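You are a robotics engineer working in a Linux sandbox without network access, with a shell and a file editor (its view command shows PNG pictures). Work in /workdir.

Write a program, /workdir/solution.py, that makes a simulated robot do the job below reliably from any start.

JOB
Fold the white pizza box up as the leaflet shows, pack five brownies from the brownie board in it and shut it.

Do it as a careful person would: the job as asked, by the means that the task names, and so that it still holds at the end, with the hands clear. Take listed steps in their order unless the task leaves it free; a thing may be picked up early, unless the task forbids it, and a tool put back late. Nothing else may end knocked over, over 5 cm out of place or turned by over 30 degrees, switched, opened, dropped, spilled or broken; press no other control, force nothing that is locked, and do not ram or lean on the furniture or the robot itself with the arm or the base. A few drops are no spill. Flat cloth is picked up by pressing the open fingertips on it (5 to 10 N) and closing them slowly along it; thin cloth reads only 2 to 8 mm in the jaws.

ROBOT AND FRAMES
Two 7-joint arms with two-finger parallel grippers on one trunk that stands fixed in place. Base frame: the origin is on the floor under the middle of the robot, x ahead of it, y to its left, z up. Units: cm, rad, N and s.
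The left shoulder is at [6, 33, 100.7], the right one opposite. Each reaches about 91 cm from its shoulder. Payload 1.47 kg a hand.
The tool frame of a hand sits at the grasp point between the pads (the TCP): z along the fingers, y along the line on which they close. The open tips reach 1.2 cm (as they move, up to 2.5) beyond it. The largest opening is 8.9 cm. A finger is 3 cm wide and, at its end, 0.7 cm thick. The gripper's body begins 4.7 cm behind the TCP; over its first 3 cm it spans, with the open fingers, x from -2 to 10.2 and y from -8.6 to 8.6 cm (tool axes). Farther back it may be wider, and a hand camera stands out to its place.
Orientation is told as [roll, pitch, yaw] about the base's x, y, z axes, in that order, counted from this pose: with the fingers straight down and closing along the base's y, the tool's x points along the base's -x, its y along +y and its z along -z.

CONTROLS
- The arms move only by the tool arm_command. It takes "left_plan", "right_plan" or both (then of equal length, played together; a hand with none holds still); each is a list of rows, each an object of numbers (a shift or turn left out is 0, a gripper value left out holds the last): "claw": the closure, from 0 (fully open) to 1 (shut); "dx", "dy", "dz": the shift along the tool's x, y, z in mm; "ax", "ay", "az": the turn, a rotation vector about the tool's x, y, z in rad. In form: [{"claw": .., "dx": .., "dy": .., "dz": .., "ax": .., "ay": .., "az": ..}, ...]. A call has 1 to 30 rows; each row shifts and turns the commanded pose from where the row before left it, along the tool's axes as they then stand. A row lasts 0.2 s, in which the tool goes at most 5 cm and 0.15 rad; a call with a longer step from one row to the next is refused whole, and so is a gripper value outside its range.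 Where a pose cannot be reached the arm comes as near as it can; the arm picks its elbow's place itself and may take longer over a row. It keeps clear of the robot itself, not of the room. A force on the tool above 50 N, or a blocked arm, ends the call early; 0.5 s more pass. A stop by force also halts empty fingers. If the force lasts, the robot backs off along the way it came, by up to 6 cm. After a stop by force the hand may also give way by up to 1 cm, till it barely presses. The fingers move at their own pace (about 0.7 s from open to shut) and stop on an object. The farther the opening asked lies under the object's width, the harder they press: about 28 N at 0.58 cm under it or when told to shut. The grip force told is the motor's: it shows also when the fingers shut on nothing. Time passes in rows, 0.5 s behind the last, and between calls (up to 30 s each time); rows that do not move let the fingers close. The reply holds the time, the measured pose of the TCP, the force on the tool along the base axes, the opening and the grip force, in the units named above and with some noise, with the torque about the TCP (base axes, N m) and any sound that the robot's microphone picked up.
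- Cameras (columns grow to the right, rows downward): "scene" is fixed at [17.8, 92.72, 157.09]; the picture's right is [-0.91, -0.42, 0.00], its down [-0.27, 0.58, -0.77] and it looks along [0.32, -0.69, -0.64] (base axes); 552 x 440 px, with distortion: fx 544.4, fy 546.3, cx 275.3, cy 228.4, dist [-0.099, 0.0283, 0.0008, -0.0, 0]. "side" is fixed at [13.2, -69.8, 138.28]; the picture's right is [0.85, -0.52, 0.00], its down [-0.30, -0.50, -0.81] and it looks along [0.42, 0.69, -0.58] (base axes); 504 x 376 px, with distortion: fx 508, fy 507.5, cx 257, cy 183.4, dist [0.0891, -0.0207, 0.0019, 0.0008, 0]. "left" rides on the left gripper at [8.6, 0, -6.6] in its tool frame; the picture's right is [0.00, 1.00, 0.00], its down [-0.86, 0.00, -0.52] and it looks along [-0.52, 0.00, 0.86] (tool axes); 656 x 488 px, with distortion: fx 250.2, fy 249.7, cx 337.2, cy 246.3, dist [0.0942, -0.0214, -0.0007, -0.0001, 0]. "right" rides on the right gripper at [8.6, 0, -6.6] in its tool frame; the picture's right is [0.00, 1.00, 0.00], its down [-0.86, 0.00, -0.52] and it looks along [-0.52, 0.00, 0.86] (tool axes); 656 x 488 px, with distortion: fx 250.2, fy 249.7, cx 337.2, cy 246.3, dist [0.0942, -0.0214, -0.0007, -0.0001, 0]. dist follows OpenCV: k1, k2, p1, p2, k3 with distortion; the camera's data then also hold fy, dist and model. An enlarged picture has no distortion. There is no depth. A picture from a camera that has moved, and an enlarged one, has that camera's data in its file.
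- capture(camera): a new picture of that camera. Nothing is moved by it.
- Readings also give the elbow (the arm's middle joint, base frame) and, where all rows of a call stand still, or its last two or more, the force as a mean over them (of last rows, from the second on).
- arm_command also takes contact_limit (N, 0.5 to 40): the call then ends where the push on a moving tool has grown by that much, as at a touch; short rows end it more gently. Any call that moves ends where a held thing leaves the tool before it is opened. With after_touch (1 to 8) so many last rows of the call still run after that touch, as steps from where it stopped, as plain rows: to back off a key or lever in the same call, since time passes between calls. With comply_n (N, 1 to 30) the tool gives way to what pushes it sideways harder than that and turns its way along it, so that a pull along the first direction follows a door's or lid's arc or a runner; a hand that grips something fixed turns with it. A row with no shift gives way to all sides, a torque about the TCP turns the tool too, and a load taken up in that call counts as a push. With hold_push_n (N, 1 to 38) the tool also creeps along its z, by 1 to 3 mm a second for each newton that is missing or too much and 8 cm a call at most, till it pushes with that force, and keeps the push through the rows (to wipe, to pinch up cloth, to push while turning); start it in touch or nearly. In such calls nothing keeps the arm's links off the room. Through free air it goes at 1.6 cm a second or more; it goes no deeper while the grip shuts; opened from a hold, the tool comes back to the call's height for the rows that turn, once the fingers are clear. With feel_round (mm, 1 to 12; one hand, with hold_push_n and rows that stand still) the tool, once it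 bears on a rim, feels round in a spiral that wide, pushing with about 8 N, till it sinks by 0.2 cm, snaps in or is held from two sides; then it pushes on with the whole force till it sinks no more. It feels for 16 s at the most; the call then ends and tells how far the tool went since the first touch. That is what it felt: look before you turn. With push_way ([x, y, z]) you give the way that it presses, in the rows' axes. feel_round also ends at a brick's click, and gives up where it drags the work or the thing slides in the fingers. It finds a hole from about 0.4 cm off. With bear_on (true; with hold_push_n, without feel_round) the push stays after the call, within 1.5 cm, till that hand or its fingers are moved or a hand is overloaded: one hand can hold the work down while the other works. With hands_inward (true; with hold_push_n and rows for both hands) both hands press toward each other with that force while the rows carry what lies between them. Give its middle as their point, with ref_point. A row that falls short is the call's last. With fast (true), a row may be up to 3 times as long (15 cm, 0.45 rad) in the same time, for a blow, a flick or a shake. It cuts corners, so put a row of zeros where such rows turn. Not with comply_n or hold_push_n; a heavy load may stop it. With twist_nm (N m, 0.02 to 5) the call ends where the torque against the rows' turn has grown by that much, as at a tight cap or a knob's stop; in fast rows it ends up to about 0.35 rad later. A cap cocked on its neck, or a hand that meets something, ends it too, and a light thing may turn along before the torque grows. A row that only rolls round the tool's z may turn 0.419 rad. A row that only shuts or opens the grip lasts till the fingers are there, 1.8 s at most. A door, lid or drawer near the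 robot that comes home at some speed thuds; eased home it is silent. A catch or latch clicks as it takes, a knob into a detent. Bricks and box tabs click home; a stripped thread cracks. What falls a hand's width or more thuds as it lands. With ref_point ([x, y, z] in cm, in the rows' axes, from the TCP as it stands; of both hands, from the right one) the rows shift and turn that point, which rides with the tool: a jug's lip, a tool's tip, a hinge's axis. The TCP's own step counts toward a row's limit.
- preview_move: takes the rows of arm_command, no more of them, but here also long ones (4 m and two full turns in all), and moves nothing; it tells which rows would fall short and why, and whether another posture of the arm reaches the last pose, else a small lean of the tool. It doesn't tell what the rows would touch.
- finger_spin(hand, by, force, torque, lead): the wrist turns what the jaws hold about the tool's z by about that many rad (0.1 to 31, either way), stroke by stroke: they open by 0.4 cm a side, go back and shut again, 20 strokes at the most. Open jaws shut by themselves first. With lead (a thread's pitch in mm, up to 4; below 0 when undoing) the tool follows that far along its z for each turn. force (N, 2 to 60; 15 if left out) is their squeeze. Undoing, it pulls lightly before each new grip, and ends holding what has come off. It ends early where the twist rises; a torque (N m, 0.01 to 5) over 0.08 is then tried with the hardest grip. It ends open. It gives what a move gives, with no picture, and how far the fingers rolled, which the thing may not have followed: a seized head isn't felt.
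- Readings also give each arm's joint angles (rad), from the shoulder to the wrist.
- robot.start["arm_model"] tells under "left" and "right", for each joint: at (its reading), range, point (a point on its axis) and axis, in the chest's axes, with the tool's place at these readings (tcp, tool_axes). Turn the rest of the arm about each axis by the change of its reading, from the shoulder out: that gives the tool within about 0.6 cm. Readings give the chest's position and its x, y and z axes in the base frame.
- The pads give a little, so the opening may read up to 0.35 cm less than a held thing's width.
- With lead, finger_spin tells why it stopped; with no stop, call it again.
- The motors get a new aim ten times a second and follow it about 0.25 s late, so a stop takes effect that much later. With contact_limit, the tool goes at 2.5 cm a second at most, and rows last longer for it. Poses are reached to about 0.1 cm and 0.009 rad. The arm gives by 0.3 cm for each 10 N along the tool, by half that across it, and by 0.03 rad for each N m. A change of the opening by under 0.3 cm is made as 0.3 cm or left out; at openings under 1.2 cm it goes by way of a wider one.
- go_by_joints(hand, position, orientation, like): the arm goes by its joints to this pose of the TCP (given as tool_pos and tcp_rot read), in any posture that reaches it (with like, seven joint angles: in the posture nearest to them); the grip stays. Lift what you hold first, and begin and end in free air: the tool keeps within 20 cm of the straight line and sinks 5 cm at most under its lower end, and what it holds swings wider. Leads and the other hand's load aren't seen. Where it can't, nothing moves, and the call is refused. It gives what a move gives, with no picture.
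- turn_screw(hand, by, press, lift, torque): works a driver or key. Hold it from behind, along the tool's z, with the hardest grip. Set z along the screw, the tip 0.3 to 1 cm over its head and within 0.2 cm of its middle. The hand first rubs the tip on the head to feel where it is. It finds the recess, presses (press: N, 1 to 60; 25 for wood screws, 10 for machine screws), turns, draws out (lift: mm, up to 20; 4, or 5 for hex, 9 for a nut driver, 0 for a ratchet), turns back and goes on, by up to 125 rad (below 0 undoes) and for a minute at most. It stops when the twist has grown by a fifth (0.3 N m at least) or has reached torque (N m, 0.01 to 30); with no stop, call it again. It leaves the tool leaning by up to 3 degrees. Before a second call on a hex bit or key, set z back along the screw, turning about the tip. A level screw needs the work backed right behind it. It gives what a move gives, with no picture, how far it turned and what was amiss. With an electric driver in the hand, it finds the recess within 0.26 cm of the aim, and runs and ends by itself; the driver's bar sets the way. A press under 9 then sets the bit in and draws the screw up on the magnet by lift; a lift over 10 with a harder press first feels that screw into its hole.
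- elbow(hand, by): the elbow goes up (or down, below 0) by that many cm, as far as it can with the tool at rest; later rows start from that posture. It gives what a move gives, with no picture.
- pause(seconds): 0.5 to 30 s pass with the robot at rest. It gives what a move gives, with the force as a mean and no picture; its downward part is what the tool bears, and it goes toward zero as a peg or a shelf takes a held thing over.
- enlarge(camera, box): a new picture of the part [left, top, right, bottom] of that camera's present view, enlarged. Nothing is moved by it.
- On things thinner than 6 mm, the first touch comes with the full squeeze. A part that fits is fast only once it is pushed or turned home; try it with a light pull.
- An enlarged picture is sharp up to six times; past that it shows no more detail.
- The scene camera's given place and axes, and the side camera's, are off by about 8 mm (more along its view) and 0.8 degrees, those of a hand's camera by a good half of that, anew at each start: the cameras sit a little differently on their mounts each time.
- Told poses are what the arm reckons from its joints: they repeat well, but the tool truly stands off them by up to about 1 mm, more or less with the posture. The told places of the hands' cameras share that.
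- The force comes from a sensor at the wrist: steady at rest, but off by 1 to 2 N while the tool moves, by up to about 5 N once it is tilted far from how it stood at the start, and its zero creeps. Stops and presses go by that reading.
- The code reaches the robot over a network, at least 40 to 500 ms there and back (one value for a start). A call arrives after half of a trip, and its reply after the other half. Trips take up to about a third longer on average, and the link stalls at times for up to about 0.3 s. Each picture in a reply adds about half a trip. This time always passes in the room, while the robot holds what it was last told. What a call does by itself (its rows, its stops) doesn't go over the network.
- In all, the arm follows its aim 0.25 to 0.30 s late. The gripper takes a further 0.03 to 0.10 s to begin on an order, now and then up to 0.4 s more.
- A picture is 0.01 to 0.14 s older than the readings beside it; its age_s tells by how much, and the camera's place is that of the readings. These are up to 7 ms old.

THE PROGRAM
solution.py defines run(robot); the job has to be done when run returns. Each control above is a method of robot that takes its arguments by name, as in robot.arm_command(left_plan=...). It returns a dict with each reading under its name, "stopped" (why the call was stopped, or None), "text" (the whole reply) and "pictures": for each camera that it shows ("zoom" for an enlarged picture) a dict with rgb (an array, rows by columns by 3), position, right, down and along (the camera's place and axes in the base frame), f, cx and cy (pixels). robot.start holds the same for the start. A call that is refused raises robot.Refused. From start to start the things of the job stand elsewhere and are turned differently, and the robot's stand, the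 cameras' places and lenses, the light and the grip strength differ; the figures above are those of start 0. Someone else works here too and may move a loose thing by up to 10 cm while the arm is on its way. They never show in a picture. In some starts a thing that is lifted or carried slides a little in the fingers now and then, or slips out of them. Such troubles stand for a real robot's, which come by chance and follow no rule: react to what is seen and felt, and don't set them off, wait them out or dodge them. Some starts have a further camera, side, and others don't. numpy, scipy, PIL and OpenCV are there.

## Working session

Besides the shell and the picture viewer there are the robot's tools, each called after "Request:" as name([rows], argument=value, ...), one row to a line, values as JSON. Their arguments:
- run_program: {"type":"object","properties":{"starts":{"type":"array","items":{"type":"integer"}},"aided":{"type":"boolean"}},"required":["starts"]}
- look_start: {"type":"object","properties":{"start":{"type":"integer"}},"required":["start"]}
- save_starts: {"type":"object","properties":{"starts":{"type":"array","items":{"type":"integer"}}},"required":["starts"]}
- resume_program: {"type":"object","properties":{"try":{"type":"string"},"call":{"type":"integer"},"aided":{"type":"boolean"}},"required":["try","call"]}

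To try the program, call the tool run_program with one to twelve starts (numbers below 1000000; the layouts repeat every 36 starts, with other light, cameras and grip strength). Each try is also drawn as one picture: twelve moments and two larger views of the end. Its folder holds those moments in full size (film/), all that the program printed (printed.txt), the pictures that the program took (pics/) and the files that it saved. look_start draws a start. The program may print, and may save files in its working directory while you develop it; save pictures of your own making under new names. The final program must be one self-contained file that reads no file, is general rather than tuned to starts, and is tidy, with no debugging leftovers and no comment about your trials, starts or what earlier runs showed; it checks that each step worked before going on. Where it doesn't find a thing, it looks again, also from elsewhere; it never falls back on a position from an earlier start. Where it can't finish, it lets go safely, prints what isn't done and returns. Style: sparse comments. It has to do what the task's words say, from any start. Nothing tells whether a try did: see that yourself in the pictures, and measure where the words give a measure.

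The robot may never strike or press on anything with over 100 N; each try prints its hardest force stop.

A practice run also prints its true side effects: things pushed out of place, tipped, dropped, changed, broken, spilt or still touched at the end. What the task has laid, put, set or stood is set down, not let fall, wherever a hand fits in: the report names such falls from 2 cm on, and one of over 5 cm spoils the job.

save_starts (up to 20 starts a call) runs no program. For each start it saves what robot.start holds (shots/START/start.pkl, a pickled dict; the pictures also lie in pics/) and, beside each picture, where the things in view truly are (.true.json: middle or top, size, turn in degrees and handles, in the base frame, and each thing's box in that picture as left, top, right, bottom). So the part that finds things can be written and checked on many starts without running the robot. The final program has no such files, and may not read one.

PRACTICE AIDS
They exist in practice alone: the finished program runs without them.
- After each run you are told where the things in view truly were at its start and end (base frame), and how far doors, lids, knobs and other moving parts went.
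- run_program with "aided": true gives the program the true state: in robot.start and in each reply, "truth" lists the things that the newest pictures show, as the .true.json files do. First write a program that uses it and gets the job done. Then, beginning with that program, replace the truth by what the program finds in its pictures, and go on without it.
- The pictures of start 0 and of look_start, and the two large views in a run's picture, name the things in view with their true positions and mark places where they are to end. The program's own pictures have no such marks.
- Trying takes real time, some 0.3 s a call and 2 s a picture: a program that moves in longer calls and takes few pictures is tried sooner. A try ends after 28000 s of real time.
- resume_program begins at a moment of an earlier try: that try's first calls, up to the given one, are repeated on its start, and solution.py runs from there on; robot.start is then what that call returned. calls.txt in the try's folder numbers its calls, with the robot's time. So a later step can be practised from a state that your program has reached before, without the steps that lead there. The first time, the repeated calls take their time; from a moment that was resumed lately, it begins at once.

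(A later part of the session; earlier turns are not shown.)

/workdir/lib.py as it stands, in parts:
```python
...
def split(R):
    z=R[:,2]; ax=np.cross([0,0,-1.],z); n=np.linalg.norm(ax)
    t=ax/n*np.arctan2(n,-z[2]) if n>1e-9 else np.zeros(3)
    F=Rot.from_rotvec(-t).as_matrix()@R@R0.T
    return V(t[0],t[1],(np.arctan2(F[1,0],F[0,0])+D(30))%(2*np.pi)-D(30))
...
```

View /workdir/v/a.png

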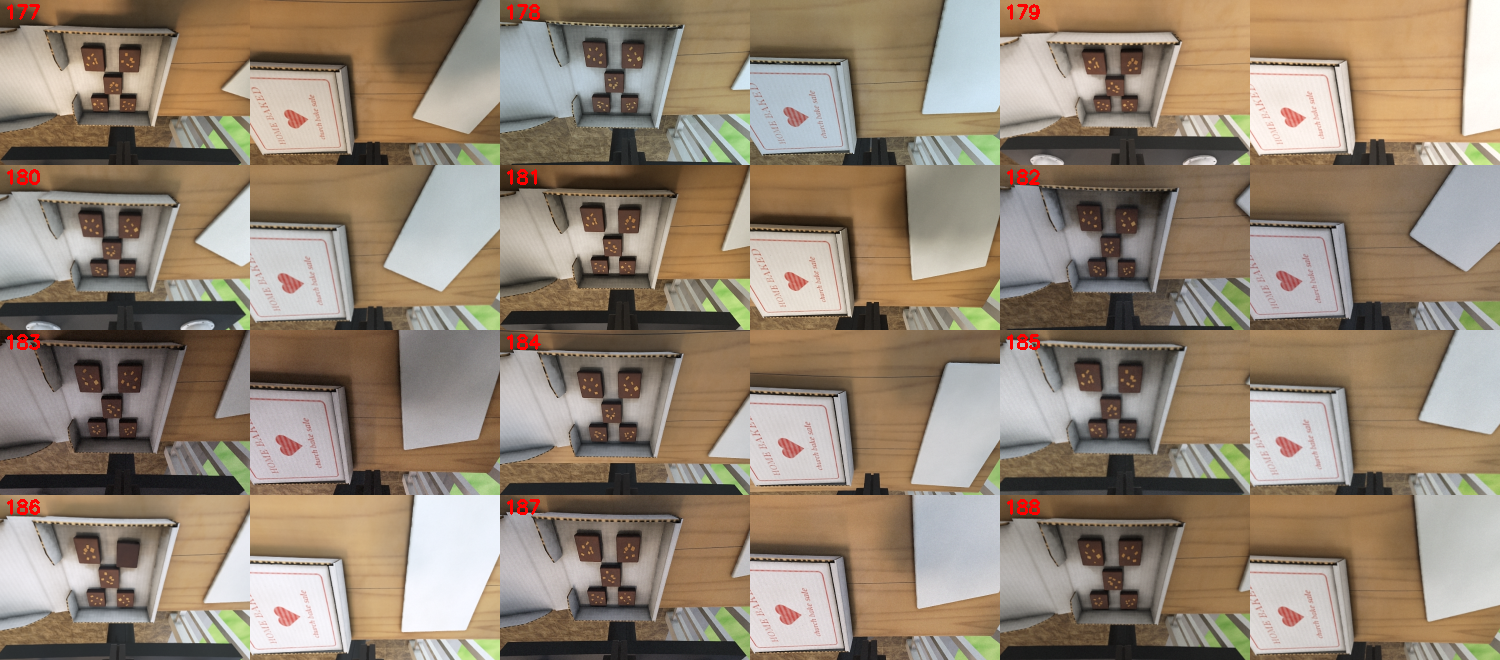

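```bash
cd /workdir && ls runs/108_start186 runs/108_start186/pics | head -120; grep -n "def " solution.py | sed -n 1,200p
```

```text
runs/108_start186:
calls.txt
film
film.png
pics
printed.txt
solution.py

runs/108_start186/pics:
000_left.json
000_left.png
000_right.json
000_right.png
000_scene.json
000_scene.png
000_side.json
000_side.png
004_left.json
004_left.png
005_right.json
005_right.png
007_left.json
007_left.png
009_right.json
009_right.png
019_left.json
019_left.png
020_right.json
020_right.png
022_right.json
022_right.png
025_right.json
025_right.png
028_right.json
028_right.png
042_left.json
042_left.png
043_right.json
043_right.png
051_left.json
051_left.png
052_right.json
052_right.png
070_left.json
070_left.png
071_right.json
071_right.png
096_left.json
096_left.png
097_right.json
097_right.png
109_left.json
109_left.png
110_right.json
110_right.png
122_left.json
122_left.png
123_right.json
123_right.png
145_left.json
145_left.png
146_right.json
146_right.png
184_left.json
184_left.png
185_right.json
185_right.png
193_left.json
193_left.png
194_right.json
194_right.png
210_left.json
210_left.png
211_right.json
211_right.png
234_left.json
234_left.png
235_right.json
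235_right.png
253_left.json
253_left.png
254_right.json
254_right.png
278_left.json
278_left.png
279_right.json
279_right.png
293_left.json
293_left.png
294_right.json
294_right.png
296_right.json
296_right.png
298_right.json
298_right.png
300_right.json
300_right.png
303_right.json
303_right.png
306_right.json
306_right.png
320_right.json
320_right.png
327_right.json
327_right.png
329_right.json
329_right.png
331_right.json
331_right.png
334_right.json
334_right.png
336_right.json
336_right.png
349_right.json
349_right.png
351_right.json
351_right.png
353_right.json
353_right.png
356_right.json
34:def vec(*values):
38:def sin(degrees):
42:def cos(degrees):
46:def unit(v):
50:def spin(rotation_vector):
54:def turn(axis, degrees):
58:def tool(yaw, toward=EY, lean=0.0):
63:def tip_reach(width):
67:def narrow_side(axes, way, width=0.0):
84:    def __init__(self, origin, yaw=0.0):
87:    def world(self, points):
90:    def local(self, points):
93:    def aim(self, place, axes, width=None, push=(0, 0, 0), point=TIP):
97:def apart(frame, other):
107:def blank_panels():
109:    def both(half):
136:    def __init__(self, parent, crease, out, outline):
149:    def covers(self, points):
158:def lineage(name):
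162:def folded(frame, angles):
175:def block(xs, ys, zs):
179:def hand_parts(width):
193:    def __init__(self, picture, name, hands, mount):
205:    def place(self):
209:    def axes(self):
212:    def balance(self, white):
219:    def project(self, points):
229:    def mask(self, hands):
247:    def at(self, image, pixels):
251:    def steps(self, pixels, normals, reach):
262:def first_hit(placed, eye, targets):
278:    def __init__(self, view, placed):
298:    def slope(self, view, motion):
302:    def measure(self, view, reach):
316:    def __init__(self, frame):
319:    def agreement(self, views, angles=None, panel='base'):
332:    def scan(self, views, name, low, high, *alike):
334:        def score(angles):
341:    def search(self, views, span, swing):
366:    def fit(self, views, reaches=(10, 7, 5, 3, 2, 2), height=False, mounts=()):
404:    def follow(self, views, creases=()):
426:    def white(self, view):
434:def wood_at(view, points):
443:def covered(views, points):
449:def without_islands(mask, cells):
458:    def __init__(self, views, box):
471:    def near_edge(self, warmth, seen):
487:    def read(self, grid, points):
491:    def inset(self, points):
494:    def room(self, points):
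503:    def __init__(self, view, by_hue, size):
515:    def depth_at(self, points):
519:    def colour_at(self, points):
522:    def rim(self, frame):
530:    def fit(self, start, yaw):
532:        def frame(pose):
550:    def brownies(self, middle, span):
565:def find_brownies(views, middle, span, levels=(0,), size=BROWNIE):
576:def to_state(place, axes):
584:def state_axes(state):
588:def row_between(start, end):
600:    def __init__(self, robot):
609:    def pose(self, hand):
613:    def where(self, hand, point=TIP):
617:    def force(self, hand):
620:    def width(self, hand):
623:    def grip(self, hand):
626:    def bearing(self, hand, place):
629:    def measured(self, hand):
636:    def straighten(self, hand):
651:    def stretch(self, hand, aim):
659:    def nearer(self, hand, aim, most=0.95):
665:    def jacobian(self, hand):
676:    def give(self, hand, aim):
683:    def goal(self, hand, aim):
690:    def bear_on(self, hand, aim):
702:    def ease_off(self):
710:    def move(self, step=4.5, rest=0, touch=None, trim=False, **plans):
734:    def play(self, legs, step, rest, touch):
773:    def passed(self, hand, states):
779:    def here(self, hand, shift=(0, 0, 0), width=None):
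783:    def wait(self, seconds):
787:def arc(out, angle):
792:def on_lid(wall, lid, along, off=0.0):
798:def distance(frame, points):
803:def half_across(brownie, frame):
807:def between(start, end, count, reach=1.0):
817:    def __init__(self, arms, frame, hand, name, along, yaw):
824:    def on_panel(self, angle, past_edge=0.0):
828:    def finger(self, place, push=(0, 0, 0), lean=0):
832:    def finger_place(self):
835:    def felt(self):
838:    def move(self, aims, **options):
841:    def approach(self):
844:    def press_edge(self):
866:    def lift_by_friction(self, top):
884:    def pushing(self, angle, overhanging):
894:    def push_over(self, top, dwell, overhanging):
913:    def __init__(self, robot):
919:    def at(self, *args, **options):
922:    def bend(self, *names):
927:    def view(self, hand, reading=None):
934:    def look(self, yaws, creases=()):
947:    def survey(self):
974:    def calibrate(self, views, height):
986:    def feel_height(self):
999:    def rise(self, *hands, height=10):
1005:    def let_go(self):
1013:    def achieve(self, what, done, act, yaws, creases=(), tries=4):
1027:    def hold_down(self, hand, spot, axes, push):
1033:    def pinch_front(self):
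1041:    def unpinch(self, hand):
1045:    def side_grip(self, side, angle, width=None, up=0):
1049:    def pinch_side(self, side, angle):
1058:    def crowding(self, places, needed, liked_y, farthest):
1068:    def settle(self, needed, liked_y, farthest, shift):
1073:        def placed():
1080:    def occupied(self, spots):
1085:    def hold_board(self):
1096:        def room(frame, things):
1099:        def merit(frame):
1115:    def slide_blank(self, goal):
1134:    def lay_out(self):
1139:    def slide_box(self, goal):
1147:    def fold_up(self, hand, name, along, yaw, top, dwell, spot, holding):
1160:    def fold_side(self, side):
1163:        def act():
1172:    def fold_ear(self, hand, side, end, yaw, upright, top):
1177:        def behind(angle, gap=0, up=0):
1187:    def fold_front_ear(self, side):
1190:        def act():
1198:    def bend_inner_wall(self):
1200:        def act():
1209:    def straddle(self, y, z, outside, lead=0):
1216:    def roll_front(self):
1234:        def swung(angle, x=-3.5):
1239:        def closing(width, x, y, z, asked=None, push=0):
1256:    def press_tabs(self):
1268:    def lock_front(self):
1269:        def standing():
1272:        def act():
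1286:    def fold_back_ears(self):
1289:        def act():
1300:    def fold_on_lid(self, name, along, yaw, top, dwell):
1307:    def fold_flap(self):
1312:    def fold_wing(self, side):
1317:    def raise_back(self):
1320:        def by_flap(angle, width=None, off=0):
1324:        def act():
1342:    def look_down(self, x, y):
1349:    def in_box(self, brownie, margin=0):
1352:    def on_table(self, brownie):
1355:    def packed(self, expected):
1368:    def loose(self, wanted, empty=()):
1380:    def free_slot(self, packed):
1389:    def over(frame, lean, height, width=None):
1393:    def least_lean(self, frame):
1397:    def finger_room(self, frame, lean, others):
1399:        def fingers(*ys):
1406:    def grasp(self, brownie, others):
1414:    def look_closely(self, brownie):
1419:    def nudge(self, frame, lean, goal):
1431:    def topple(self, suspect):
1439:        def astride(height, width):
1451:    def make_room(self, frame, lean, others):
1461:    def tidy(self, packed):
1472:    def holds_brownie(self):
1480:    def close_round(self, frame, lean):
1490:    def take(self, brownie, others):
1515:    def carry(self, source, lean, target):
1532:    def pack(self):
1567:    def at_front(self, y, z, lean, press=0):
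1572:    def at_back(self, place, lean=19, push=(0, 0, 0)):
1577:    def at_lid(self, lid, along, press=0, wall=90):
1580:    def bring_lid_over(self):
1582:        def under_edge(angle, lean):
1615:    def tuck_flap(self):
1631:    def shut_lid(self):
1639:    def shut(self):
1643:    def steps(self):
1662:def run(robot):
```

```bash
cd /workdir && ls src; cat M; wc -l src/*
```

```text
arms.py
cake.py
dbg.py
eyes.py
geo.py
job.py
table.py
#!/usr/bin/env python3
# ./M [final] [cheat=0/1/2] [last=N] [from=RUN:STEP]   builds solution.py
import sys,pickle,glob,os,time,zlib,base64
os.chdir('/workdir'); o=dict(a.split('=') for a in sys.argv[1:] if '=' in a)
src=''.join(open(f'src/{x}.py').read() for x in ('geo','eyes','table','cake','arms','job'))
if 'final' not in sys.argv:
    res=None
    if 'from' in o:
        r,i=o['from'].split(':'); d=glob.glob(f'runs/{r}*')[0]; f=open(d+'/state.pkl','rb')
        while True:
            st=pickle.load(f)
            if st['index']==int(i): break
        res=base64.b64encode(zlib.compress(pickle.dumps(st))); print('resume',os.path.basename(d),'call',st['n'])
    src+=f"\nRESUME={res!r}\nCHEAT={o.get('cheat',0)}\nLAST={o.get('last',99)}\n"+open('src/dbg.py').read()
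    if os.path.exists('src/patch.py'): src+=open('src/patch.py').read()
compile(src,'s','exec'); open('solution.py','w').write(src); print(time.ctime())
  211 src/arms.py
   78 src/cake.py
  116 src/dbg.py
  259 src/eyes.py
  172 src/geo.py
  891 src/job.py
   64 src/table.py
 1791 total
```

```bash
cd /workdir && sed -n 1,105p solution.py; sed -n 498,575p solution.py; sed -n 1338,1566p solution.py
```

```text
"""Fold the pizza box, pack five brownies in it and shut it."""
import re
from typing import NamedTuple

import cv2
import numpy as np
from scipy import ndimage
from scipy.optimize import least_squares, linear_sum_assignment
from scipy.spatial.transform import Rotation

HANDS = ('left', 'right')
EX, EY, UP = np.eye(3)
FINGERS_DOWN = np.diag([-1.0, 1.0, -1.0])
FULL_OPEN = 8.9
TIP = np.array([0, 0, 2.5])
PAD = 1.45
CARD = 0.3
BROWNIE = np.array([4.0, 4.0, 1.8])
ON_EDGE = BROWNIE[[0, 2, 1]]
BOARD = 1.0
SLOTS = ((5, 3.8), (5, -3), (0, 0.4), (-5, 3.8), (-5, -3))
FRONT_GRIP = np.array([1.2, -9.34, 2.5])
USUAL_TABLE = 74.0


class Trouble(Exception):
    """A step went wrong and may be tried again."""


class GiveUp(Exception):
    """The job can't be finished."""


def vec(*values):
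    return np.array(values, float)


def sin(degrees):
    return np.sin(np.radians(degrees))


def cos(degrees):
    return np.cos(np.radians(degrees))


def unit(v):
    return v / np.linalg.norm(v, axis=-1, keepdims=True)


def spin(rotation_vector):
    return Rotation.from_rotvec(rotation_vector).as_matrix()


def turn(axis, degrees):
    return spin(unit(axis) * np.radians(degrees))


def tool(yaw, toward=EY, lean=0.0):
    """Tool axes: fingers down, turned by yaw, the wrist then leant over toward a side."""
    return turn(np.cross(UP, toward), lean) @ turn(UP, yaw) @ FINGERS_DOWN


def tip_reach(width):
    return TIP[2] + 1.13 * (np.sqrt(30.25 - (width / 2 - 1) ** 2) - 5.41)


def narrow_side(axes, way, width=0.0):
    """The point on the narrow side of the fingertips that faces a way."""
    return vec(PAD * np.sign(axes[:, 0] @ way), 0, tip_reach(width))


class Aim(NamedTuple):
    """Where a point of the tool is to be, and with what force it is to push there."""
    place: np.ndarray
    axes: np.ndarray
    width: float
    push: np.ndarray
    point: np.ndarray


class Frame:
    """A level frame on the table."""

    def __init__(self, origin, yaw=0.0):
        self.origin, self.yaw, self.axes = np.array(origin, float), yaw, turn(UP, yaw)

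    def world(self, points):
        return self.origin + np.asarray(points, float) @ self.axes.T

    def local(self, points):
        return (np.asarray(points, float) - self.origin) @ self.axes

    def aim(self, place, axes, width=None, push=(0, 0, 0), point=TIP):
        return Aim(self.world(place), self.axes @ axes, width, self.axes @ push, np.asarray(point, float))


def apart(frame, other):
    return np.linalg.norm((frame.origin - other.origin)[:2])


# The blank, from the middle of its base: X across it, Y toward the lid.
SIDE_X, WALL_Y, EAR_Y, WALL_HIGH = 9.15, 9.66, 9.33, 5.12
LID_X, LID_Y, FLAP_Y, FRONT_END = 8.73, 14.77, 33.1, -20.4
FLAP_HIGH = 4.3

class DarkPatches:
    """The dark patches of a view, to which brownies are fitted; by_hue leaves out shadows on wood and card."""
    CORNERS = block((-0.5, 0.5), (-0.5, 0.5), (0, 1))
    TOP = block(np.linspace(-0.35, 0.35, 6), np.linspace(-0.35, 0.35, 6), [1])

    def __init__(self, view, by_hue, size):
        self.view, self.size = view, size
        red, green, blue = cv2.split(cv2.GaussianBlur(view.colour, (0, 0), 0.8))
        dark = (view.colour[..., 1] < 0.42 * view.light) & ~view.hidden
        if by_hue:
            dark &= (green - blue < 0.24 * (green + 4)) & ((red > 1.15 * green) | (green < 0.22 * view.light))
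        # Holes are nuts, unless they are large and grey like the card.
        holes, count = ndimage.label(ndimage.binary_fill_holes(dark) & ~dark)
        greys = np.bincount(holes[red < 1.1 * green], minlength=count + 1)
        dark |= (holes > 0) & (greys[holes] < 150)
        self.depth = ndimage.distance_transform_edt(dark) - ndimage.distance_transform_edt(~dark) - (dark - 0.5)

    def depth_at(self, points):
        pixels = self.view.project(points)
        return ndimage.map_coordinates(self.depth, [pixels[..., 1], pixels[..., 0]], order=1, mode='nearest')

    def colour_at(self, points):
        return np.median(self.view.at(self.view.colour, self.view.project(points)), 0)

    def rim(self, frame):
        """Points on a brownie's outline, in its own frame, and which of them aren't hidden."""
        pixels = self.view.project(frame.world(self.CORNERS * self.size)).astype(np.float32)
        ring = self.CORNERS[cv2.convexHull(pixels, returnPoints=False)[:, 0]] * self.size
        points = np.concatenate([np.linspace(a, b, int(3 * np.linalg.norm(b - a)))[1:-1]
                                 for a, b in zip(ring, np.roll(ring, 1, 0))])
        return points, ~self.view.at(self.view.hidden, self.view.project(frame.world(1.15 * points)))

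    def fit(self, start, yaw):
        """The best pose near a guess, and the part of its outline that is seen."""
        def frame(pose):
            return Frame(start + vec(*pose[:2], 0), yaw + 20 * pose[2])

        pose = np.zeros(3)
        for scale in (3, 1):
            points, shown = self.rim(frame(pose))
            fit = least_squares(lambda p: np.r_[self.depth_at(frame(p).world(points[shown])), p], pose,
                                loss='cauchy', f_scale=scale, xtol=1e-3, ftol=1e-3)
            pose = fit.x
        top, around = frame(pose).world(self.TOP * self.size), frame(pose).world(points[shown] * (1.3, 1.3, 1))
        if shown.mean() < 0.5 or (self.depth_at(top) > 0).mean() < 0.85:
            return frame(pose), 0
        (red, green, _), beside = self.colour_at(top), self.colour_at(around)
        stands_out = beside[1] > 1.45 * green or (beside[1] > green and 1.2 * beside[0] * green < red * beside[1])
        if red < 1.15 * green or not stands_out:
            return frame(pose), 0
        return frame(pose), np.exp(-0.5 * (fit.fun[:-3] / 1.6) ** 2).sum() / len(points)

    def brownies(self, middle, span):
        xs, ys = (np.arange(c - span, c + span, 0.4) for c in middle[:2])
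        cells = block(xs, ys, [middle[2]]).reshape(len(xs), len(ys), 3)
        dark = (self.depth_at(cells) > 0) & (self.depth_at(cells + (self.size[2] - 0.1) * UP) > 0)
        room = 0.4 * ndimage.distance_transform_edt(dark)
        room[ndimage.maximum_filter(room, 13) > 3.6] = 0
        yaws = range(0, 90 if self.size[0] == self.size[1] else 180, 30)
        while room.max() > 0.35 * self.size[1]:
            start = cells[np.unravel_index(room.argmax(), room.shape)]
            frame, seen = max((self.fit(start, yaw) for yaw in yaws), key=lambda fit: fit[1])
            room[np.linalg.norm(cells - start, axis=2) < 2] = 0
            if seen > 0.45:
                yield frame, seen


def find_brownies(views, middle, span, levels=(0,), size=BROWNIE):
    """Frames at the foot of the brownies within span of a place; levels: their heights over it, the likeliest first."""
    kept, patches = [], [DarkPatches(view, by_hue, size) for view in views for by_hue in (False, True)]
    found = [(frame, seen - 0.18 * rank) for dark in patches for rank, level in enumerate(levels)
             for frame, seen in dark.brownies(middle + level * UP, span)]
    for frame, _ in sorted(found, key=lambda fit: -fit[1]):
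        if all(apart(frame, other) > 3 for other in kept):
            kept.append(frame)
    return kept


                     [('back wall', 0, 45)])

    # Packing

    def look_down(self, x, y):
        """The right camera's view of a place; the wrist stays well out and tilts to it."""
        lean, below = np.clip(1.5 * (x - 60), -16, 24), Frame((56, y, self.box.frame.origin[2]))
        self.arms.move(right=below.aim((27 * sin(lean), 0, 20), tool(180, -EX, lean), 0))
        self.arms.straighten('right')
        return self.view('right')

    def in_box(self, brownie, margin=0):
        return np.abs(self.box.frame.local(brownie.origin)[:2]).max() < SIDE_X - 1.5 + margin

    def on_table(self, brownie):
        return self.table.inset(brownie.origin) > 1.5 and not self.in_box(brownie, 2)

    def packed(self, expected):
        """The brownies that lie in the box."""
        views = []
        for spot in ((3, -2, 0), (-3, 4, 0), (8, -7, 0)):
            views.append(self.look_down(*self.box.frame.world(spot)[:2]))
            if len(views) == 1 and not self.box.follow(views):
                self.look((180, 180))
                continue
            found = [b for b in find_brownies(views, self.box.frame.origin + CARD * UP, 11) if self.in_box(b)]
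            if len(found) >= expected:
                break
        return found

    def loose(self, wanted, empty=()):
        """The brownies that lie outside the box; empty: places where a close look showed none."""
        origin, views = self.box.frame.origin, []
        edge = origin[0] - self.table.inset(origin)
        for ahead, y in ((30, -28), (14, -28), (20, -12), (40, -22), (20, -37), (8, -20), (20, 2)):
            views.append(self.look_down(edge + ahead, y))
            found = [b for b in find_brownies(views, vec(edge + 25, -22, origin[2] + BOARD), 38)
                     if self.on_table(b) and all(apart(b, place) > 2 for place in empty)]
            if len(found) >= wanted:
                break
        return found

    def free_slot(self, packed):
        """A place in the box with room for a brownie and the fingers."""
        for slot in [*SLOTS, *block((6.2, -6.2, 4, -4, 2, -2, 0), (5, -4, 0.5), [0])[:, :2]]:
            place = Frame(self.box.frame.world((*slot, CARD)), self.box.frame.yaw)
            if all((np.abs(place.local(b.origin)[:2]) - half_across(b, place) > (2.2, 3.4)).any() for b in packed):
                return place
        raise GiveUp('there is no room for another brownie')

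    @staticmethod
    def over(frame, lean, height, width=None):
        """Fingers square to a frame and leant about their closing line, their lowest corners at a height."""
        return frame.aim((0.3 * sin(lean), 0, height + PAD * sin(lean)), tool(180, -EX, lean), width)

    def least_lean(self, frame):
        leans = (lean for lean in range(0, 50, 4) if self.arms.stretch('right', self.over(frame, lean, 6)) < 0.965)
        return next(leans, 50)

    def finger_room(self, frame, lean, others):
        """How far fingers that are open round a brownie stay from the other ones and from the box."""
        def fingers(*ys):
            return frame.world(block((-PAD - 1.5 * sin(lean), 0, PAD), ys, [0]))

        knuckle = 5.9 - self.box.frame.local(frame.origin)[2]
        return min(distance(self.box.frame, fingers(-knuckle, knuckle)) - 10, 9,
                   *[distance(b, fingers(-4.2, -3, 3, 4.2)) - 2 for b in others])

    def grasp(self, brownie, others):
        """The frame and the lean with which to take a brownie: crosswise if only that leaves the fingers room."""
        frames = [Frame(brownie.origin, (brownie.yaw + 45) % 90 - 45 + quarter) for quarter in (0, 90, -90)]
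        grasps = [(frame, self.least_lean(frame)) for frame in frames]
        roomy = [(frame, lean) for frame, lean in grasps if lean < 45 and self.finger_room(frame, lean, others) > 0.2]
        # From over the box, the camera would not see past its wall.
        return min(roomy, key=lambda grasp: self.in_box(Frame(grasp[0].world(8.6 * EX)), 2), default=grasps[0])

    def look_closely(self, brownie):
        """The loose brownies that the right camera shows from close above one, the nearest first."""
        near = find_brownies([self.view('right')], vec(*brownie.origin[:2], self.box.frame.origin[2]), 14, (BOARD, 0))
        return sorted(filter(self.on_table, near), key=lambda b: apart(b, brownie))

    def nudge(self, frame, lean, goal):
        """Slide a brownie with a light touch on its top."""
        self.arms.move(right=[self.over(frame, lean, 9, 0), self.over(frame, lean, 4.7)], trim=True)
        self.arms.move(right=self.over(frame, lean, 1.4), step=0.15, touch=2.5)
        press = self.arms.here('right')._replace(push=-3.5 * UP)
        if frame.local(press.place)[2] > 3 + PAD * sin(lean):
            self.rise('right')
            self.topple(lambda brownie: apart(brownie, frame) < 2.8)
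            return
        self.arms.move(right=[press, press._replace(place=press.place + goal.origin - frame.origin)], step=0.4)
        self.rise('right')

    def topple(self, suspect):
        """Look for a brownie that has landed on its edge by the front wall and tip it over. True if there was one."""
        box = self.box.frame
        views = [self.look_down(*box.world((0, y, 0))[:2]) for y in (-1, -17)]
        brownie = next(filter(suspect, find_brownies(views, box.world((0, -9, CARD / 2)), 12, size=ON_EDGE)), None)
        if brownie is None:
            return False

        def astride(height, width):
            place = (np.clip(box.local(brownie.origin)[0], -5.5, 5.5), FRONT_GRIP[1], height)
            return self.at(place, tool(180), width, point=(0, 0, tip_reach(width)))

        # The fingers go down on both faces of the wall, and open.
        self.arms.move(right=[astride(height, 1.4) for height in (10, 6)], trim=True)
        self.arms.move(right=astride(3.3, 1.4), step=0.3, touch=3)
        height = box.local(self.arms.where('right'))[2]
        self.arms.move(right=[astride(height, width) for width in np.linspace(2, FULL_OPEN, 12)], rest=2)
        self.rise('right', height=12)
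        return True

    def make_room(self, frame, lean, others):
        """Slide a brownie to where the fingers get round it; returns that place."""
        for shift in sorted(block(np.arange(-4.5, 1.1, 0.5), np.arange(-3, 3.1, 0.5), [0]), key=np.linalg.norm):
            goal = Frame(frame.world(shift), frame.yaw)
            clear = all(apart(goal, b) > min(apart(frame, b), 5.5) for b in others)
            if clear and self.finger_room(goal, lean, others) > 0.6:
                self.nudge(frame, lean, goal)
                return goal
        raise Trouble('the brownie is hemmed in')

    def tidy(self, packed):
        """Slide a brownie that lies askew in the box, in the way of the lid or of the next ones, to its place."""
        box = self.box.frame
        slots = [Frame(box.world((*slot, CARD)), box.yaw) for slot in SLOTS]
        gaps = np.reshape([apart(brownie, slot) for brownie in packed for slot in slots], (-1, len(slots)))
        for i, k in zip(*linear_sum_assignment(gaps)):
            if gaps[i, k] > 0.6 and gaps[i, k] + half_across(packed[i], box) > 3.3:
                self.nudge(Frame(packed[i].origin, box.yaw), 0, slots[k])
                return True
        return False

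    def holds_brownie(self):
        """The squeeze is hardly above the reading's noise, so a low reading is taken again."""
        readings = [self.arms.grip('right')]
        while readings[0] < 1 and len(readings) < 4:
            self.arms.wait(0.5)
            readings.append(self.arms.grip('right'))
        return np.mean(readings) > 0.55

    def close_round(self, frame, lean):
        """Lower the fingers and grip gently; returns the grasp's frame, or None if they land on more than the board."""
        if self.arms.move(right=[self.over(frame, lean, z) for z in (2.3, 0.35)], step=0.4, touch=4):
            height = self.arms.where('right', (0, 0, tip_reach(6)))[2] - PAD * sin(lean)
            if height > self.box.frame.origin[2] + BOARD + 0.15:
                return None
            frame = Frame((*frame.origin[:2], height - 0.15), frame.yaw)
        self.arms.move(right=self.over(frame, lean, 0.35, 3.55), rest=4)
        return frame

    def take(self, brownie, others):
        """Come down with two close looks and grip. Returns the frame and the lean of the grasp."""
        for _ in range(5):
            frame, lean = self.grasp(brownie, others)
            self.arms.move(right=self.over(frame, lean, 11, 6))
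            for height, slack in ((6, 2), (2.7, 0.7)):
                self.arms.move(right=self.over(frame, lean, height), trim=True)
                near = self.look_closely(brownie)
                if not near:
                    return None
                brownie, others = near[0], near[1:] + [b for b in others if all(apart(b, seen) > 3 for seen in near)]
                if apart(brownie, frame) > slack:
                    break
                frame = Frame(brownie.origin, frame.yaw + (brownie.yaw - frame.yaw + 45) % 90 - 45)
                if self.finger_room(frame, lean, others) < 0:
                    if self.finger_room(*self.grasp(brownie, others), others) < 0.2:
                        brownie = self.make_room(frame, lean, others)
                    break
            else:
                if grasp := self.close_round(frame, lean):
                    return grasp, lean
                others += [Frame(frame.world(side * 5 * EY), frame.yaw) for side in (-1, 1)]
            self.rise('right')
        raise Trouble('the fingers do not get round the brownie')

    def carry(self, source, lean, target):
        clear = WALL_HIGH + 1.4
        x = self.box.frame.local(target.origin)[0]
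        outside, inside = (Frame(self.box.frame.world((x, y, CARD)), target.yaw) for y in (-12.5, -4))
        for frame, height in ((source, 1.5), (source, clear + target.origin[2] - source.origin[2]), (outside, clear),
                              (inside, clear), (target, 2.8)):
            self.arms.move(right=self.over(frame, lean, height), step=3)
            if not self.holds_brownie():
                raise Trouble('the brownie is not in the fingers')
        self.arms.move(right=self.over(target, lean, 0.4), step=0.5, touch=4)
        if target.local(self.arms.where('right'))[2] > 1.5 + PAD * sin(lean):
            back = ((target, clear), (source, clear), (source, 0.4))
            self.arms.move(right=[self.over(frame, lean, height) for frame, height in back], step=3)
            raise Trouble('something is in the way of the brownie')
        self.arms.move(right=self.arms.here('right', width=4.9), rest=2)
        self.arms.move(right=self.over(target, lean, 9))

    def pack(self):
        """The farthest brownie goes first and to the far side, where the hand has room to lean."""
        carried, toppled, empty = 0, 0, []
        for _ in range(14):
            packed = self.packed(carried)
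            if self.tidy(packed):
                packed = self.packed(carried)
            missing = max(len(SLOTS) - len(packed), 0)
            loose = self.loose(missing, empty) if missing else []
            if max(len(packed), carried) + len(loose) < len(SLOTS) and toppled < 3:
                if self.topple(lambda brownie: all(apart(brownie, lying) > 2.8 for lying in packed + loose)):
                    toppled += 1
                    continue
            if not loose:
                if max(len(packed), carried) >= len(SLOTS):
                    return
                if not empty:
                    break
                empty.clear()
                continue
            (*others, brownie), slot = sorted(loose, key=lambda b: b.origin[0]), self.free_slot(packed)
            try:
                if grasp := self.take(brownie, others):
                    self.carry(*grasp, slot)
                    carried += 1
                else:
                    empty.append(brownie)
                    self.rise('right')
            except Trouble as trouble:
                print(f'pack a brownie: {trouble}')
                self.let_go()
        raise GiveUp('could not pack five brownies')

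    # Shutting
```

```bash
cd /workdir && python3 - <<'E'
import glob,cv2,numpy as np
R=sorted(glob.glob('runs/108_start186/pics/*_right.png'))
R=[p for p in R if int(p.split('/')[-1][:3])>=296][:12]
ims=[]
for p in R:
    im=cv2.resize(cv2.imread(p),(394,293),interpolation=cv2.INTER_AREA); cv2.putText(im,p.split('/')[-1][:3],(4,18),0,.6,(0,0,255),2); ims.append(im)
cv2.imwrite('v/a.png',np.vstack([np.hstack(ims[i:i+4]) for i in range(0,12,4)]))
E
sed -n 305,345p runs/108_start186/calls.txt | cut -c1-200
```

```text
305 610.7 s arm_command
306 610.9 s capture
307 614.2 s arm_command
308 615.6 s arm_command
309 615.9 s capture
310 617.8 s arm_command
311 618.1 s capture
312 621.2 s arm_command
313 623.2 s arm_command
314 624.2 s arm_command
315 625.4 s arm_command
316 627.3 s arm_command
317 628.7 s arm_command
318 629.9 s arm_command
319 631.7 s arm_command
320 633.1 s arm_command
321 634.5 s arm_command
322 636.0 s arm_command
323 636.3 s capture
324 639.5 s arm_command
325 639.7 s capture
326 642.0 s arm_command
327 642.2 s capture
328 645.2 s arm_command
329 646.6 s arm_command
330 646.8 s capture
331 648.9 s arm_command
332 649.2 s capture
333 652.2 s arm_command
334 654.2 s arm_command
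335 655.2 s arm_command
336 656.4 s arm_command
337 659.6 s arm_command
338 661.1 s arm_command
339 662.5 s arm_command
340 664.3 s arm_command
341 665.7 s arm_command
342 667.7 s arm_command
343 669.4 s arm_command
344 669.7 s capture
345 672.6 s arm_command
```

View /workdir/v/a.png

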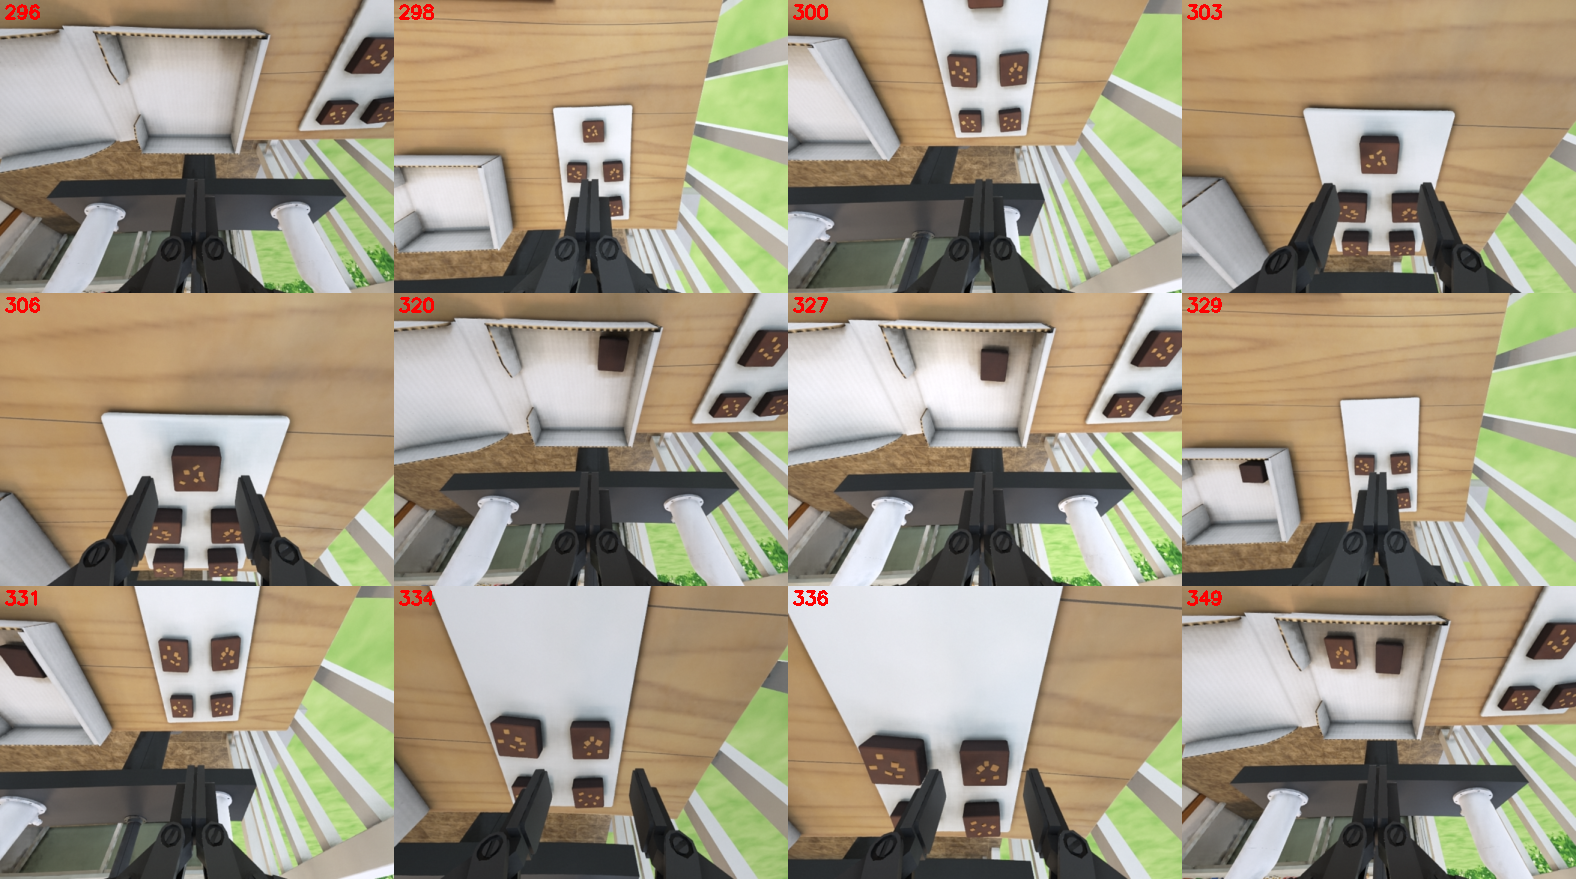

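Request:
run_program(starts=[189,190,191,192,193,194,195,196,197,198,199,200])

```text
start 189: the program ran to its end; ended at 687 s after 370 calls; force stops 0; side effects: none; picture: runs/109_start189/film.png
truly, at the start (base frame, cm): white pizza box middle [55.3, 4.7, 74.1], turned 23.0 degrees; brownie middle [45.3, -33.9, 75.9], turned -174.0 degrees; white pizza box inside top [55.2, 4.9, 74.3], turned 23.0 degrees; brownie middle [49.5, -42.1, 75.9], turned -177.0 degrees; brownie middle [44.8, -25.4, 75.9], turned -171.0 degrees; brownie middle [52.2, -25.0, 75.9], turned -179.0 degrees; brownie middle [52.7, -33.4, 75.9], turned 180.0 degrees; white pizza box left side middle [44.5, 0.1, 74.1], turned to 0.0 degrees (shut 90.0, open 0.0); white pizza box left front ear middle [49.4, -11.1, 74.1], turned to -0.0 degrees (shut 90.0, open 0.0); white pizza box front wall middle [60.1, -6.5, 74.1], turned to -0.0 degrees (shut 90.0, open 0.0); white pizza box left back ear middle [39.8, 11.3, 74.1], turned to 0.0 degrees (shut 90.0, open 0.0); brownie board middle [49.0, -33.7, 74.5], turned -177.0 degrees; white pizza box wall top middle [61.3, -9.1, 74.1], turned to -0.0 degrees (shut 90.0, open 0.0); white pizza box back wall middle [50.5, 16.0, 74.1], turned to -0.0 degrees (shut 90.0, open 0.0); white pizza box inner wall middle [62.4, -11.8, 74.1], turned to -0.0 degrees (shut 90.0, open 0.0); white pizza box right side middle [66.1, 9.4, 74.1], turned to 0.0 degrees (shut 90.0, open 0.0)
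truly, at the end (base frame, cm): white pizza box middle [49.4, 1.0, 74.1], turned 0.0 degrees; white pizza box inside top [49.4, 1.1, 74.3], turned 0.0 degrees; brownie middle [54.5, -2.0, 75.2], turned 180.0 degrees; brownie middle [44.3, 4.8, 75.2], turned 180.0 degrees; brownie middle [44.3, -2.0, 75.2], turned 180.0 degrees; white pizza box wall top middle [49.4, -8.4, 79.3], turned to 81.7 degrees (shut 90.0, open 0.0); white pizza box front wall middle [49.4, -8.7, 76.7], turned to 89.5 degrees (shut 90.0, open 0.0); white pizza box inner wall middle [49.4, -8.0, 76.8], turned to 97.4 degrees (shut 90.0, open 0.0); white pizza box right front ear middle [55.6, -8.4, 76.7], turned to 89.6 degrees (shut 90.0, open 0.0); white pizza box lid flap middle [49.4, -7.6, 76.5], turned to 86.0 degrees (shut 90.0, open 0.0); white pizza box back wall middle [49.5, 10.7, 76.7], turned to 88.2 degrees (shut 90.0, open 0.0); white pizza box right back ear middle [55.8, 10.3, 76.7], turned to 89.5 degrees (shut 90.0, open 0.0); white pizza box left front ear middle [43.1, -8.3, 76.7], turned to 89.6 degrees (shut 90.0, open 0.0); white pizza box left back ear middle [43.2, 10.4, 76.7], turned to 89.5 degrees (shut 90.0, open 0.0); white pizza box lid middle [49.4, 1.6, 78.9], turned to 93.9 degrees (shut 90.0, open 0.0); white pizza box right lid wing middle [58.0, 1.3, 76.9], turned to 93.6 degrees (shut 90.0, open 0.0)
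truly, parts that move: white pizza box left side turns from 90 (shut) to 0 (open) degrees: 0 at the start, 0 to 141.7 on the way, 89.5 at the end; white pizza box left front ear turns from 90 (shut) to 0 (open) degrees: -0 at the start, -14.8 to 150 on the way, 89.6 at the end; white pizza box front wall turns from 90 (shut) to 0 (open) degrees: -0 at the start, -0 to 90.7 on the way, 89.5 at the end; white pizza box left back ear turns from 90 (shut) to 0 (open) degrees: 0 at the start, -14.8 to 153.6 on the way, 89.5 at the end; white pizza box wall top turns from 90 (shut) to 0 (open) degrees: -0 at the start, -0 to 97.1 on the way, 81.7 at the end; white pizza box back wall turns from 90 (shut) to 0 (open) degrees: -0 at the start, -0.3 to 90.5 on the way, 88.2 at the end; white pizza box inner wall turns from 90 (shut) to 0 (open) degrees: -0 at the start, -0.3 to 107.1 on the way, 97.4 at the end; white pizza box right side turns from 90 (shut) to 0 (open) degrees: 0 at the start, 0 to 139 on the way, 89.6 at the end
The box is folded, holds five brownies and is shut.

start 190: the program ran to its end; ended at 629 s after 378 calls; force stops 0; side effects: none; picture: runs/109_start190/film.png
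truly, at the start (base frame, cm): white pizza box middle [54.7, 2.1, 74.1], turned -13.0 degrees; brownie middle [56.2, -26.6, 75.9], turned -106.0 degrees; white pizza box inside top [54.7, 2.3, 74.3], turned -13.0 degrees; brownie middle [63.7, -32.1, 75.9], turned -103.0 degrees; brownie middle [47.9, -24.8, 75.9], turned -105.0 degrees; brownie middle [54.6, -33.9, 75.9], turned -100.0 degrees; brownie middle [46.3, -32.0, 75.9], turned -97.0 degrees; white pizza box left side middle [43.3, 4.8, 74.1], turned to 0.0 degrees (shut 90.0, open 0.0); white pizza box left front ear middle [40.6, -7.2, 74.1], turned to -0.0 degrees (shut 90.0, open 0.0); white pizza box left back ear middle [46.0, 16.6, 74.1], turned to 0.0 degrees (shut 90.0, open 0.0); white pizza box front wall middle [52.0, -9.8, 74.1], turned to -0.0 degrees (shut 90.0, open 0.0); white pizza box back wall middle [57.4, 14.1, 74.1], turned to -0.0 degrees (shut 90.0, open 0.0); white pizza box wall top middle [51.3, -12.6, 74.1], turned to -0.0 degrees (shut 90.0, open 0.0); white pizza box inner wall middle [50.7, -15.4, 74.1], turned to 0.0 degrees (shut 90.0, open 0.0); white pizza box right side middle [66.1, -0.5, 74.1], turned to 0.0 degrees (shut 90.0, open 0.0); brownie board middle [55.4, -30.3, 74.5], turned -103.0 degrees
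truly, at the end (base frame, cm): white pizza box middle [51.5, 1.0, 74.1], turned -1.0 degrees; brownie middle [56.3, 4.8, 75.2], turned -91.0 degrees; white pizza box inside top [51.5, 1.2, 74.3], turned -1.0 degrees; brownie middle [56.4, -2.0, 75.2], turned -91.0 degrees; brownie middle [46.4, 4.9, 75.2], turned -91.0 degrees; brownie middle [46.3, -1.9, 75.2], turned -91.0 degrees; white pizza box wall top middle [51.4, -8.3, 79.3], turned to 81.6 degrees (shut 90.0, open 0.0); white pizza box front wall middle [51.4, -8.6, 76.7], turned to 89.5 degrees (shut 90.0, open 0.0); white pizza box right front ear middle [57.6, -8.4, 76.7], turned to 89.6 degrees (shut 90.0, open 0.0); white pizza box inner wall middle [51.4, -7.9, 76.8], turned to 97.5 degrees (shut 90.0, open 0.0); white pizza box lid flap middle [51.4, -7.6, 76.5], turned to 88.2 degrees (shut 90.0, open 0.0); white pizza box back wall middle [51.6, 10.7, 76.7], turned to 90.0 degrees (shut 90.0, open 0.0); white pizza box right back ear middle [58.0, 10.3, 76.7], turned to 89.6 degrees (shut 90.0, open 0.0); white pizza box left front ear middle [45.1, -8.2, 76.7], turned to 89.6 degrees (shut 90.0, open 0.0); white pizza box left back ear middle [45.3, 10.5, 76.7], turned to 89.6 degrees (shut 90.0, open 0.0); white pizza box lid middle [51.5, 1.5, 78.9], turned to 92.1 degrees (shut 90.0, open 0.0)
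truly, parts that move: white pizza box left side turns from 90 (shut) to 0 (open) degrees: 0 at the start, 0 to 141.3 on the way, 89.4 at the end; white pizza box left front ear turns from 90 (shut) to 0 (open) degrees: -0 at the start, -14 to 147.5 on the way, 89.6 at the end; white pizza box left back ear turns from 90 (shut) to 0 (open) degrees: 0 at the start, -14 to 153.1 on the way, 89.6 at the end; white pizza box front wall turns from 90 (shut) to 0 (open) degrees: -0 at the start, -0 to 90.7 on the way, 89.5 at the end; white pizza box back wall turns from 90 (shut) to 0 (open) degrees: -0 at the start, -0.6 to 90.5 on the way, 90 at the end; white pizza box wall top turns from 90 (shut) to 0 (open) degrees: -0 at the start, -0 to 96.8 on the way, 81.6 at the end; white pizza box inner wall turns from 90 (shut) to 0 (open) degrees: 0 at the start, -0.3 to 108.1 on the way, 97.5 at the end; white pizza box right side turns from 90 (shut) to 0 (open) degrees: 0 at the start, 0 to 137.9 on the way, 89.4 at the end
The box is folded, holds five brownies and is shut.

start 191: the program ran to its end; ended at 625 s after 360 calls; force stops 0; side effects: none; picture: runs/109_start191/film.png
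truly, at the start (base frame, cm): white pizza box middle [60.4, 2.1, 74.2], turned -2.0 degrees; brownie middle [74.6, -31.9, 75.9], turned 74.0 degrees; white pizza box inside top [60.4, 2.3, 74.3], turned -2.0 degrees; brownie middle [65.3, -32.6, 75.9], turned 71.0 degrees; brownie middle [72.2, -38.9, 75.9], turned 67.0 degrees; brownie middle [80.2, -41.6, 75.9], turned 69.0 degrees; brownie middle [82.6, -34.6, 75.9], turned 76.0 degrees; white pizza box left side middle [48.7, 2.5, 74.2], turned to -0.0 degrees (shut 90.0, open 0.0); white pizza box left front ear middle [48.3, -9.8, 74.2], turned to 0.0 degrees (shut 90.0, open 0.0); white pizza box left back ear middle [49.1, 14.7, 74.2], turned to -0.0 degrees (shut 90.0, open 0.0); white pizza box front wall middle [60.0, -10.1, 74.2], turned to 0.0 degrees (shut 90.0, open 0.0); brownie board middle [73.4, -35.4, 74.5], turned 71.0 degrees; white pizza box back wall middle [60.8, 14.4, 74.2], turned to -0.1 degrees (shut 90.0, open 0.0); white pizza box wall top middle [59.9, -13.0, 74.2], turned to 0.0 degrees (shut 90.0, open 0.0); white pizza box inner wall middle [59.8, -15.8, 74.1], turned to 0.0 degrees (shut 90.0, open 0.0); white pizza box right side middle [72.1, 1.8, 74.2], turned to -0.0 degrees (shut 90.0, open 0.0)
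truly, at the end (base frame, cm): white pizza box middle [53.5, 0.8, 74.1], turned -1.0 degrees; brownie middle [58.3, -1.7, 75.2], turned 90.0 degrees; white pizza box inside top [53.5, 1.0, 74.3], turned -1.0 degrees; brownie middle [58.7, 4.6, 75.2], turned 89.0 degrees; brownie middle [53.6, 1.2, 75.2], turned 89.0 degrees; brownie middle [48.7, 4.7, 75.2], turned 89.0 degrees; brownie middle [48.6, -2.1, 75.2], turned 89.0 degrees; white pizza box wall top middle [53.4, -8.5, 79.3], turned to 81.8 degrees (shut 90.0, open 0.0); white pizza box front wall middle [53.4, -8.9, 76.7], turned to 89.5 degrees (shut 90.0, open 0.0); white pizza box right front ear middle [59.6, -8.6, 76.7], turned to 89.6 degrees (shut 90.0, open 0.0); white pizza box inner wall middle [53.4, -8.2, 76.8], turned to 97.4 degrees (shut 90.0, open 0.0); white pizza box back wall middle [53.6, 10.6, 76.7], turned to 87.7 degrees (shut 90.0, open 0.0); white pizza box lid flap middle [53.4, -7.7, 76.5], turned to 85.3 degrees (shut 90.0, open 0.0); white pizza box right back ear middle [59.9, 10.1, 76.7], turned to 89.5 degrees (shut 90.0, open 0.0); white pizza box left front ear middle [47.1, -8.4, 76.7], turned to 89.6 degrees (shut 90.0, open 0.0); white pizza box left back ear middle [47.3, 10.2, 76.7], turned to 89.7 degrees (shut 90.0, open 0.0)
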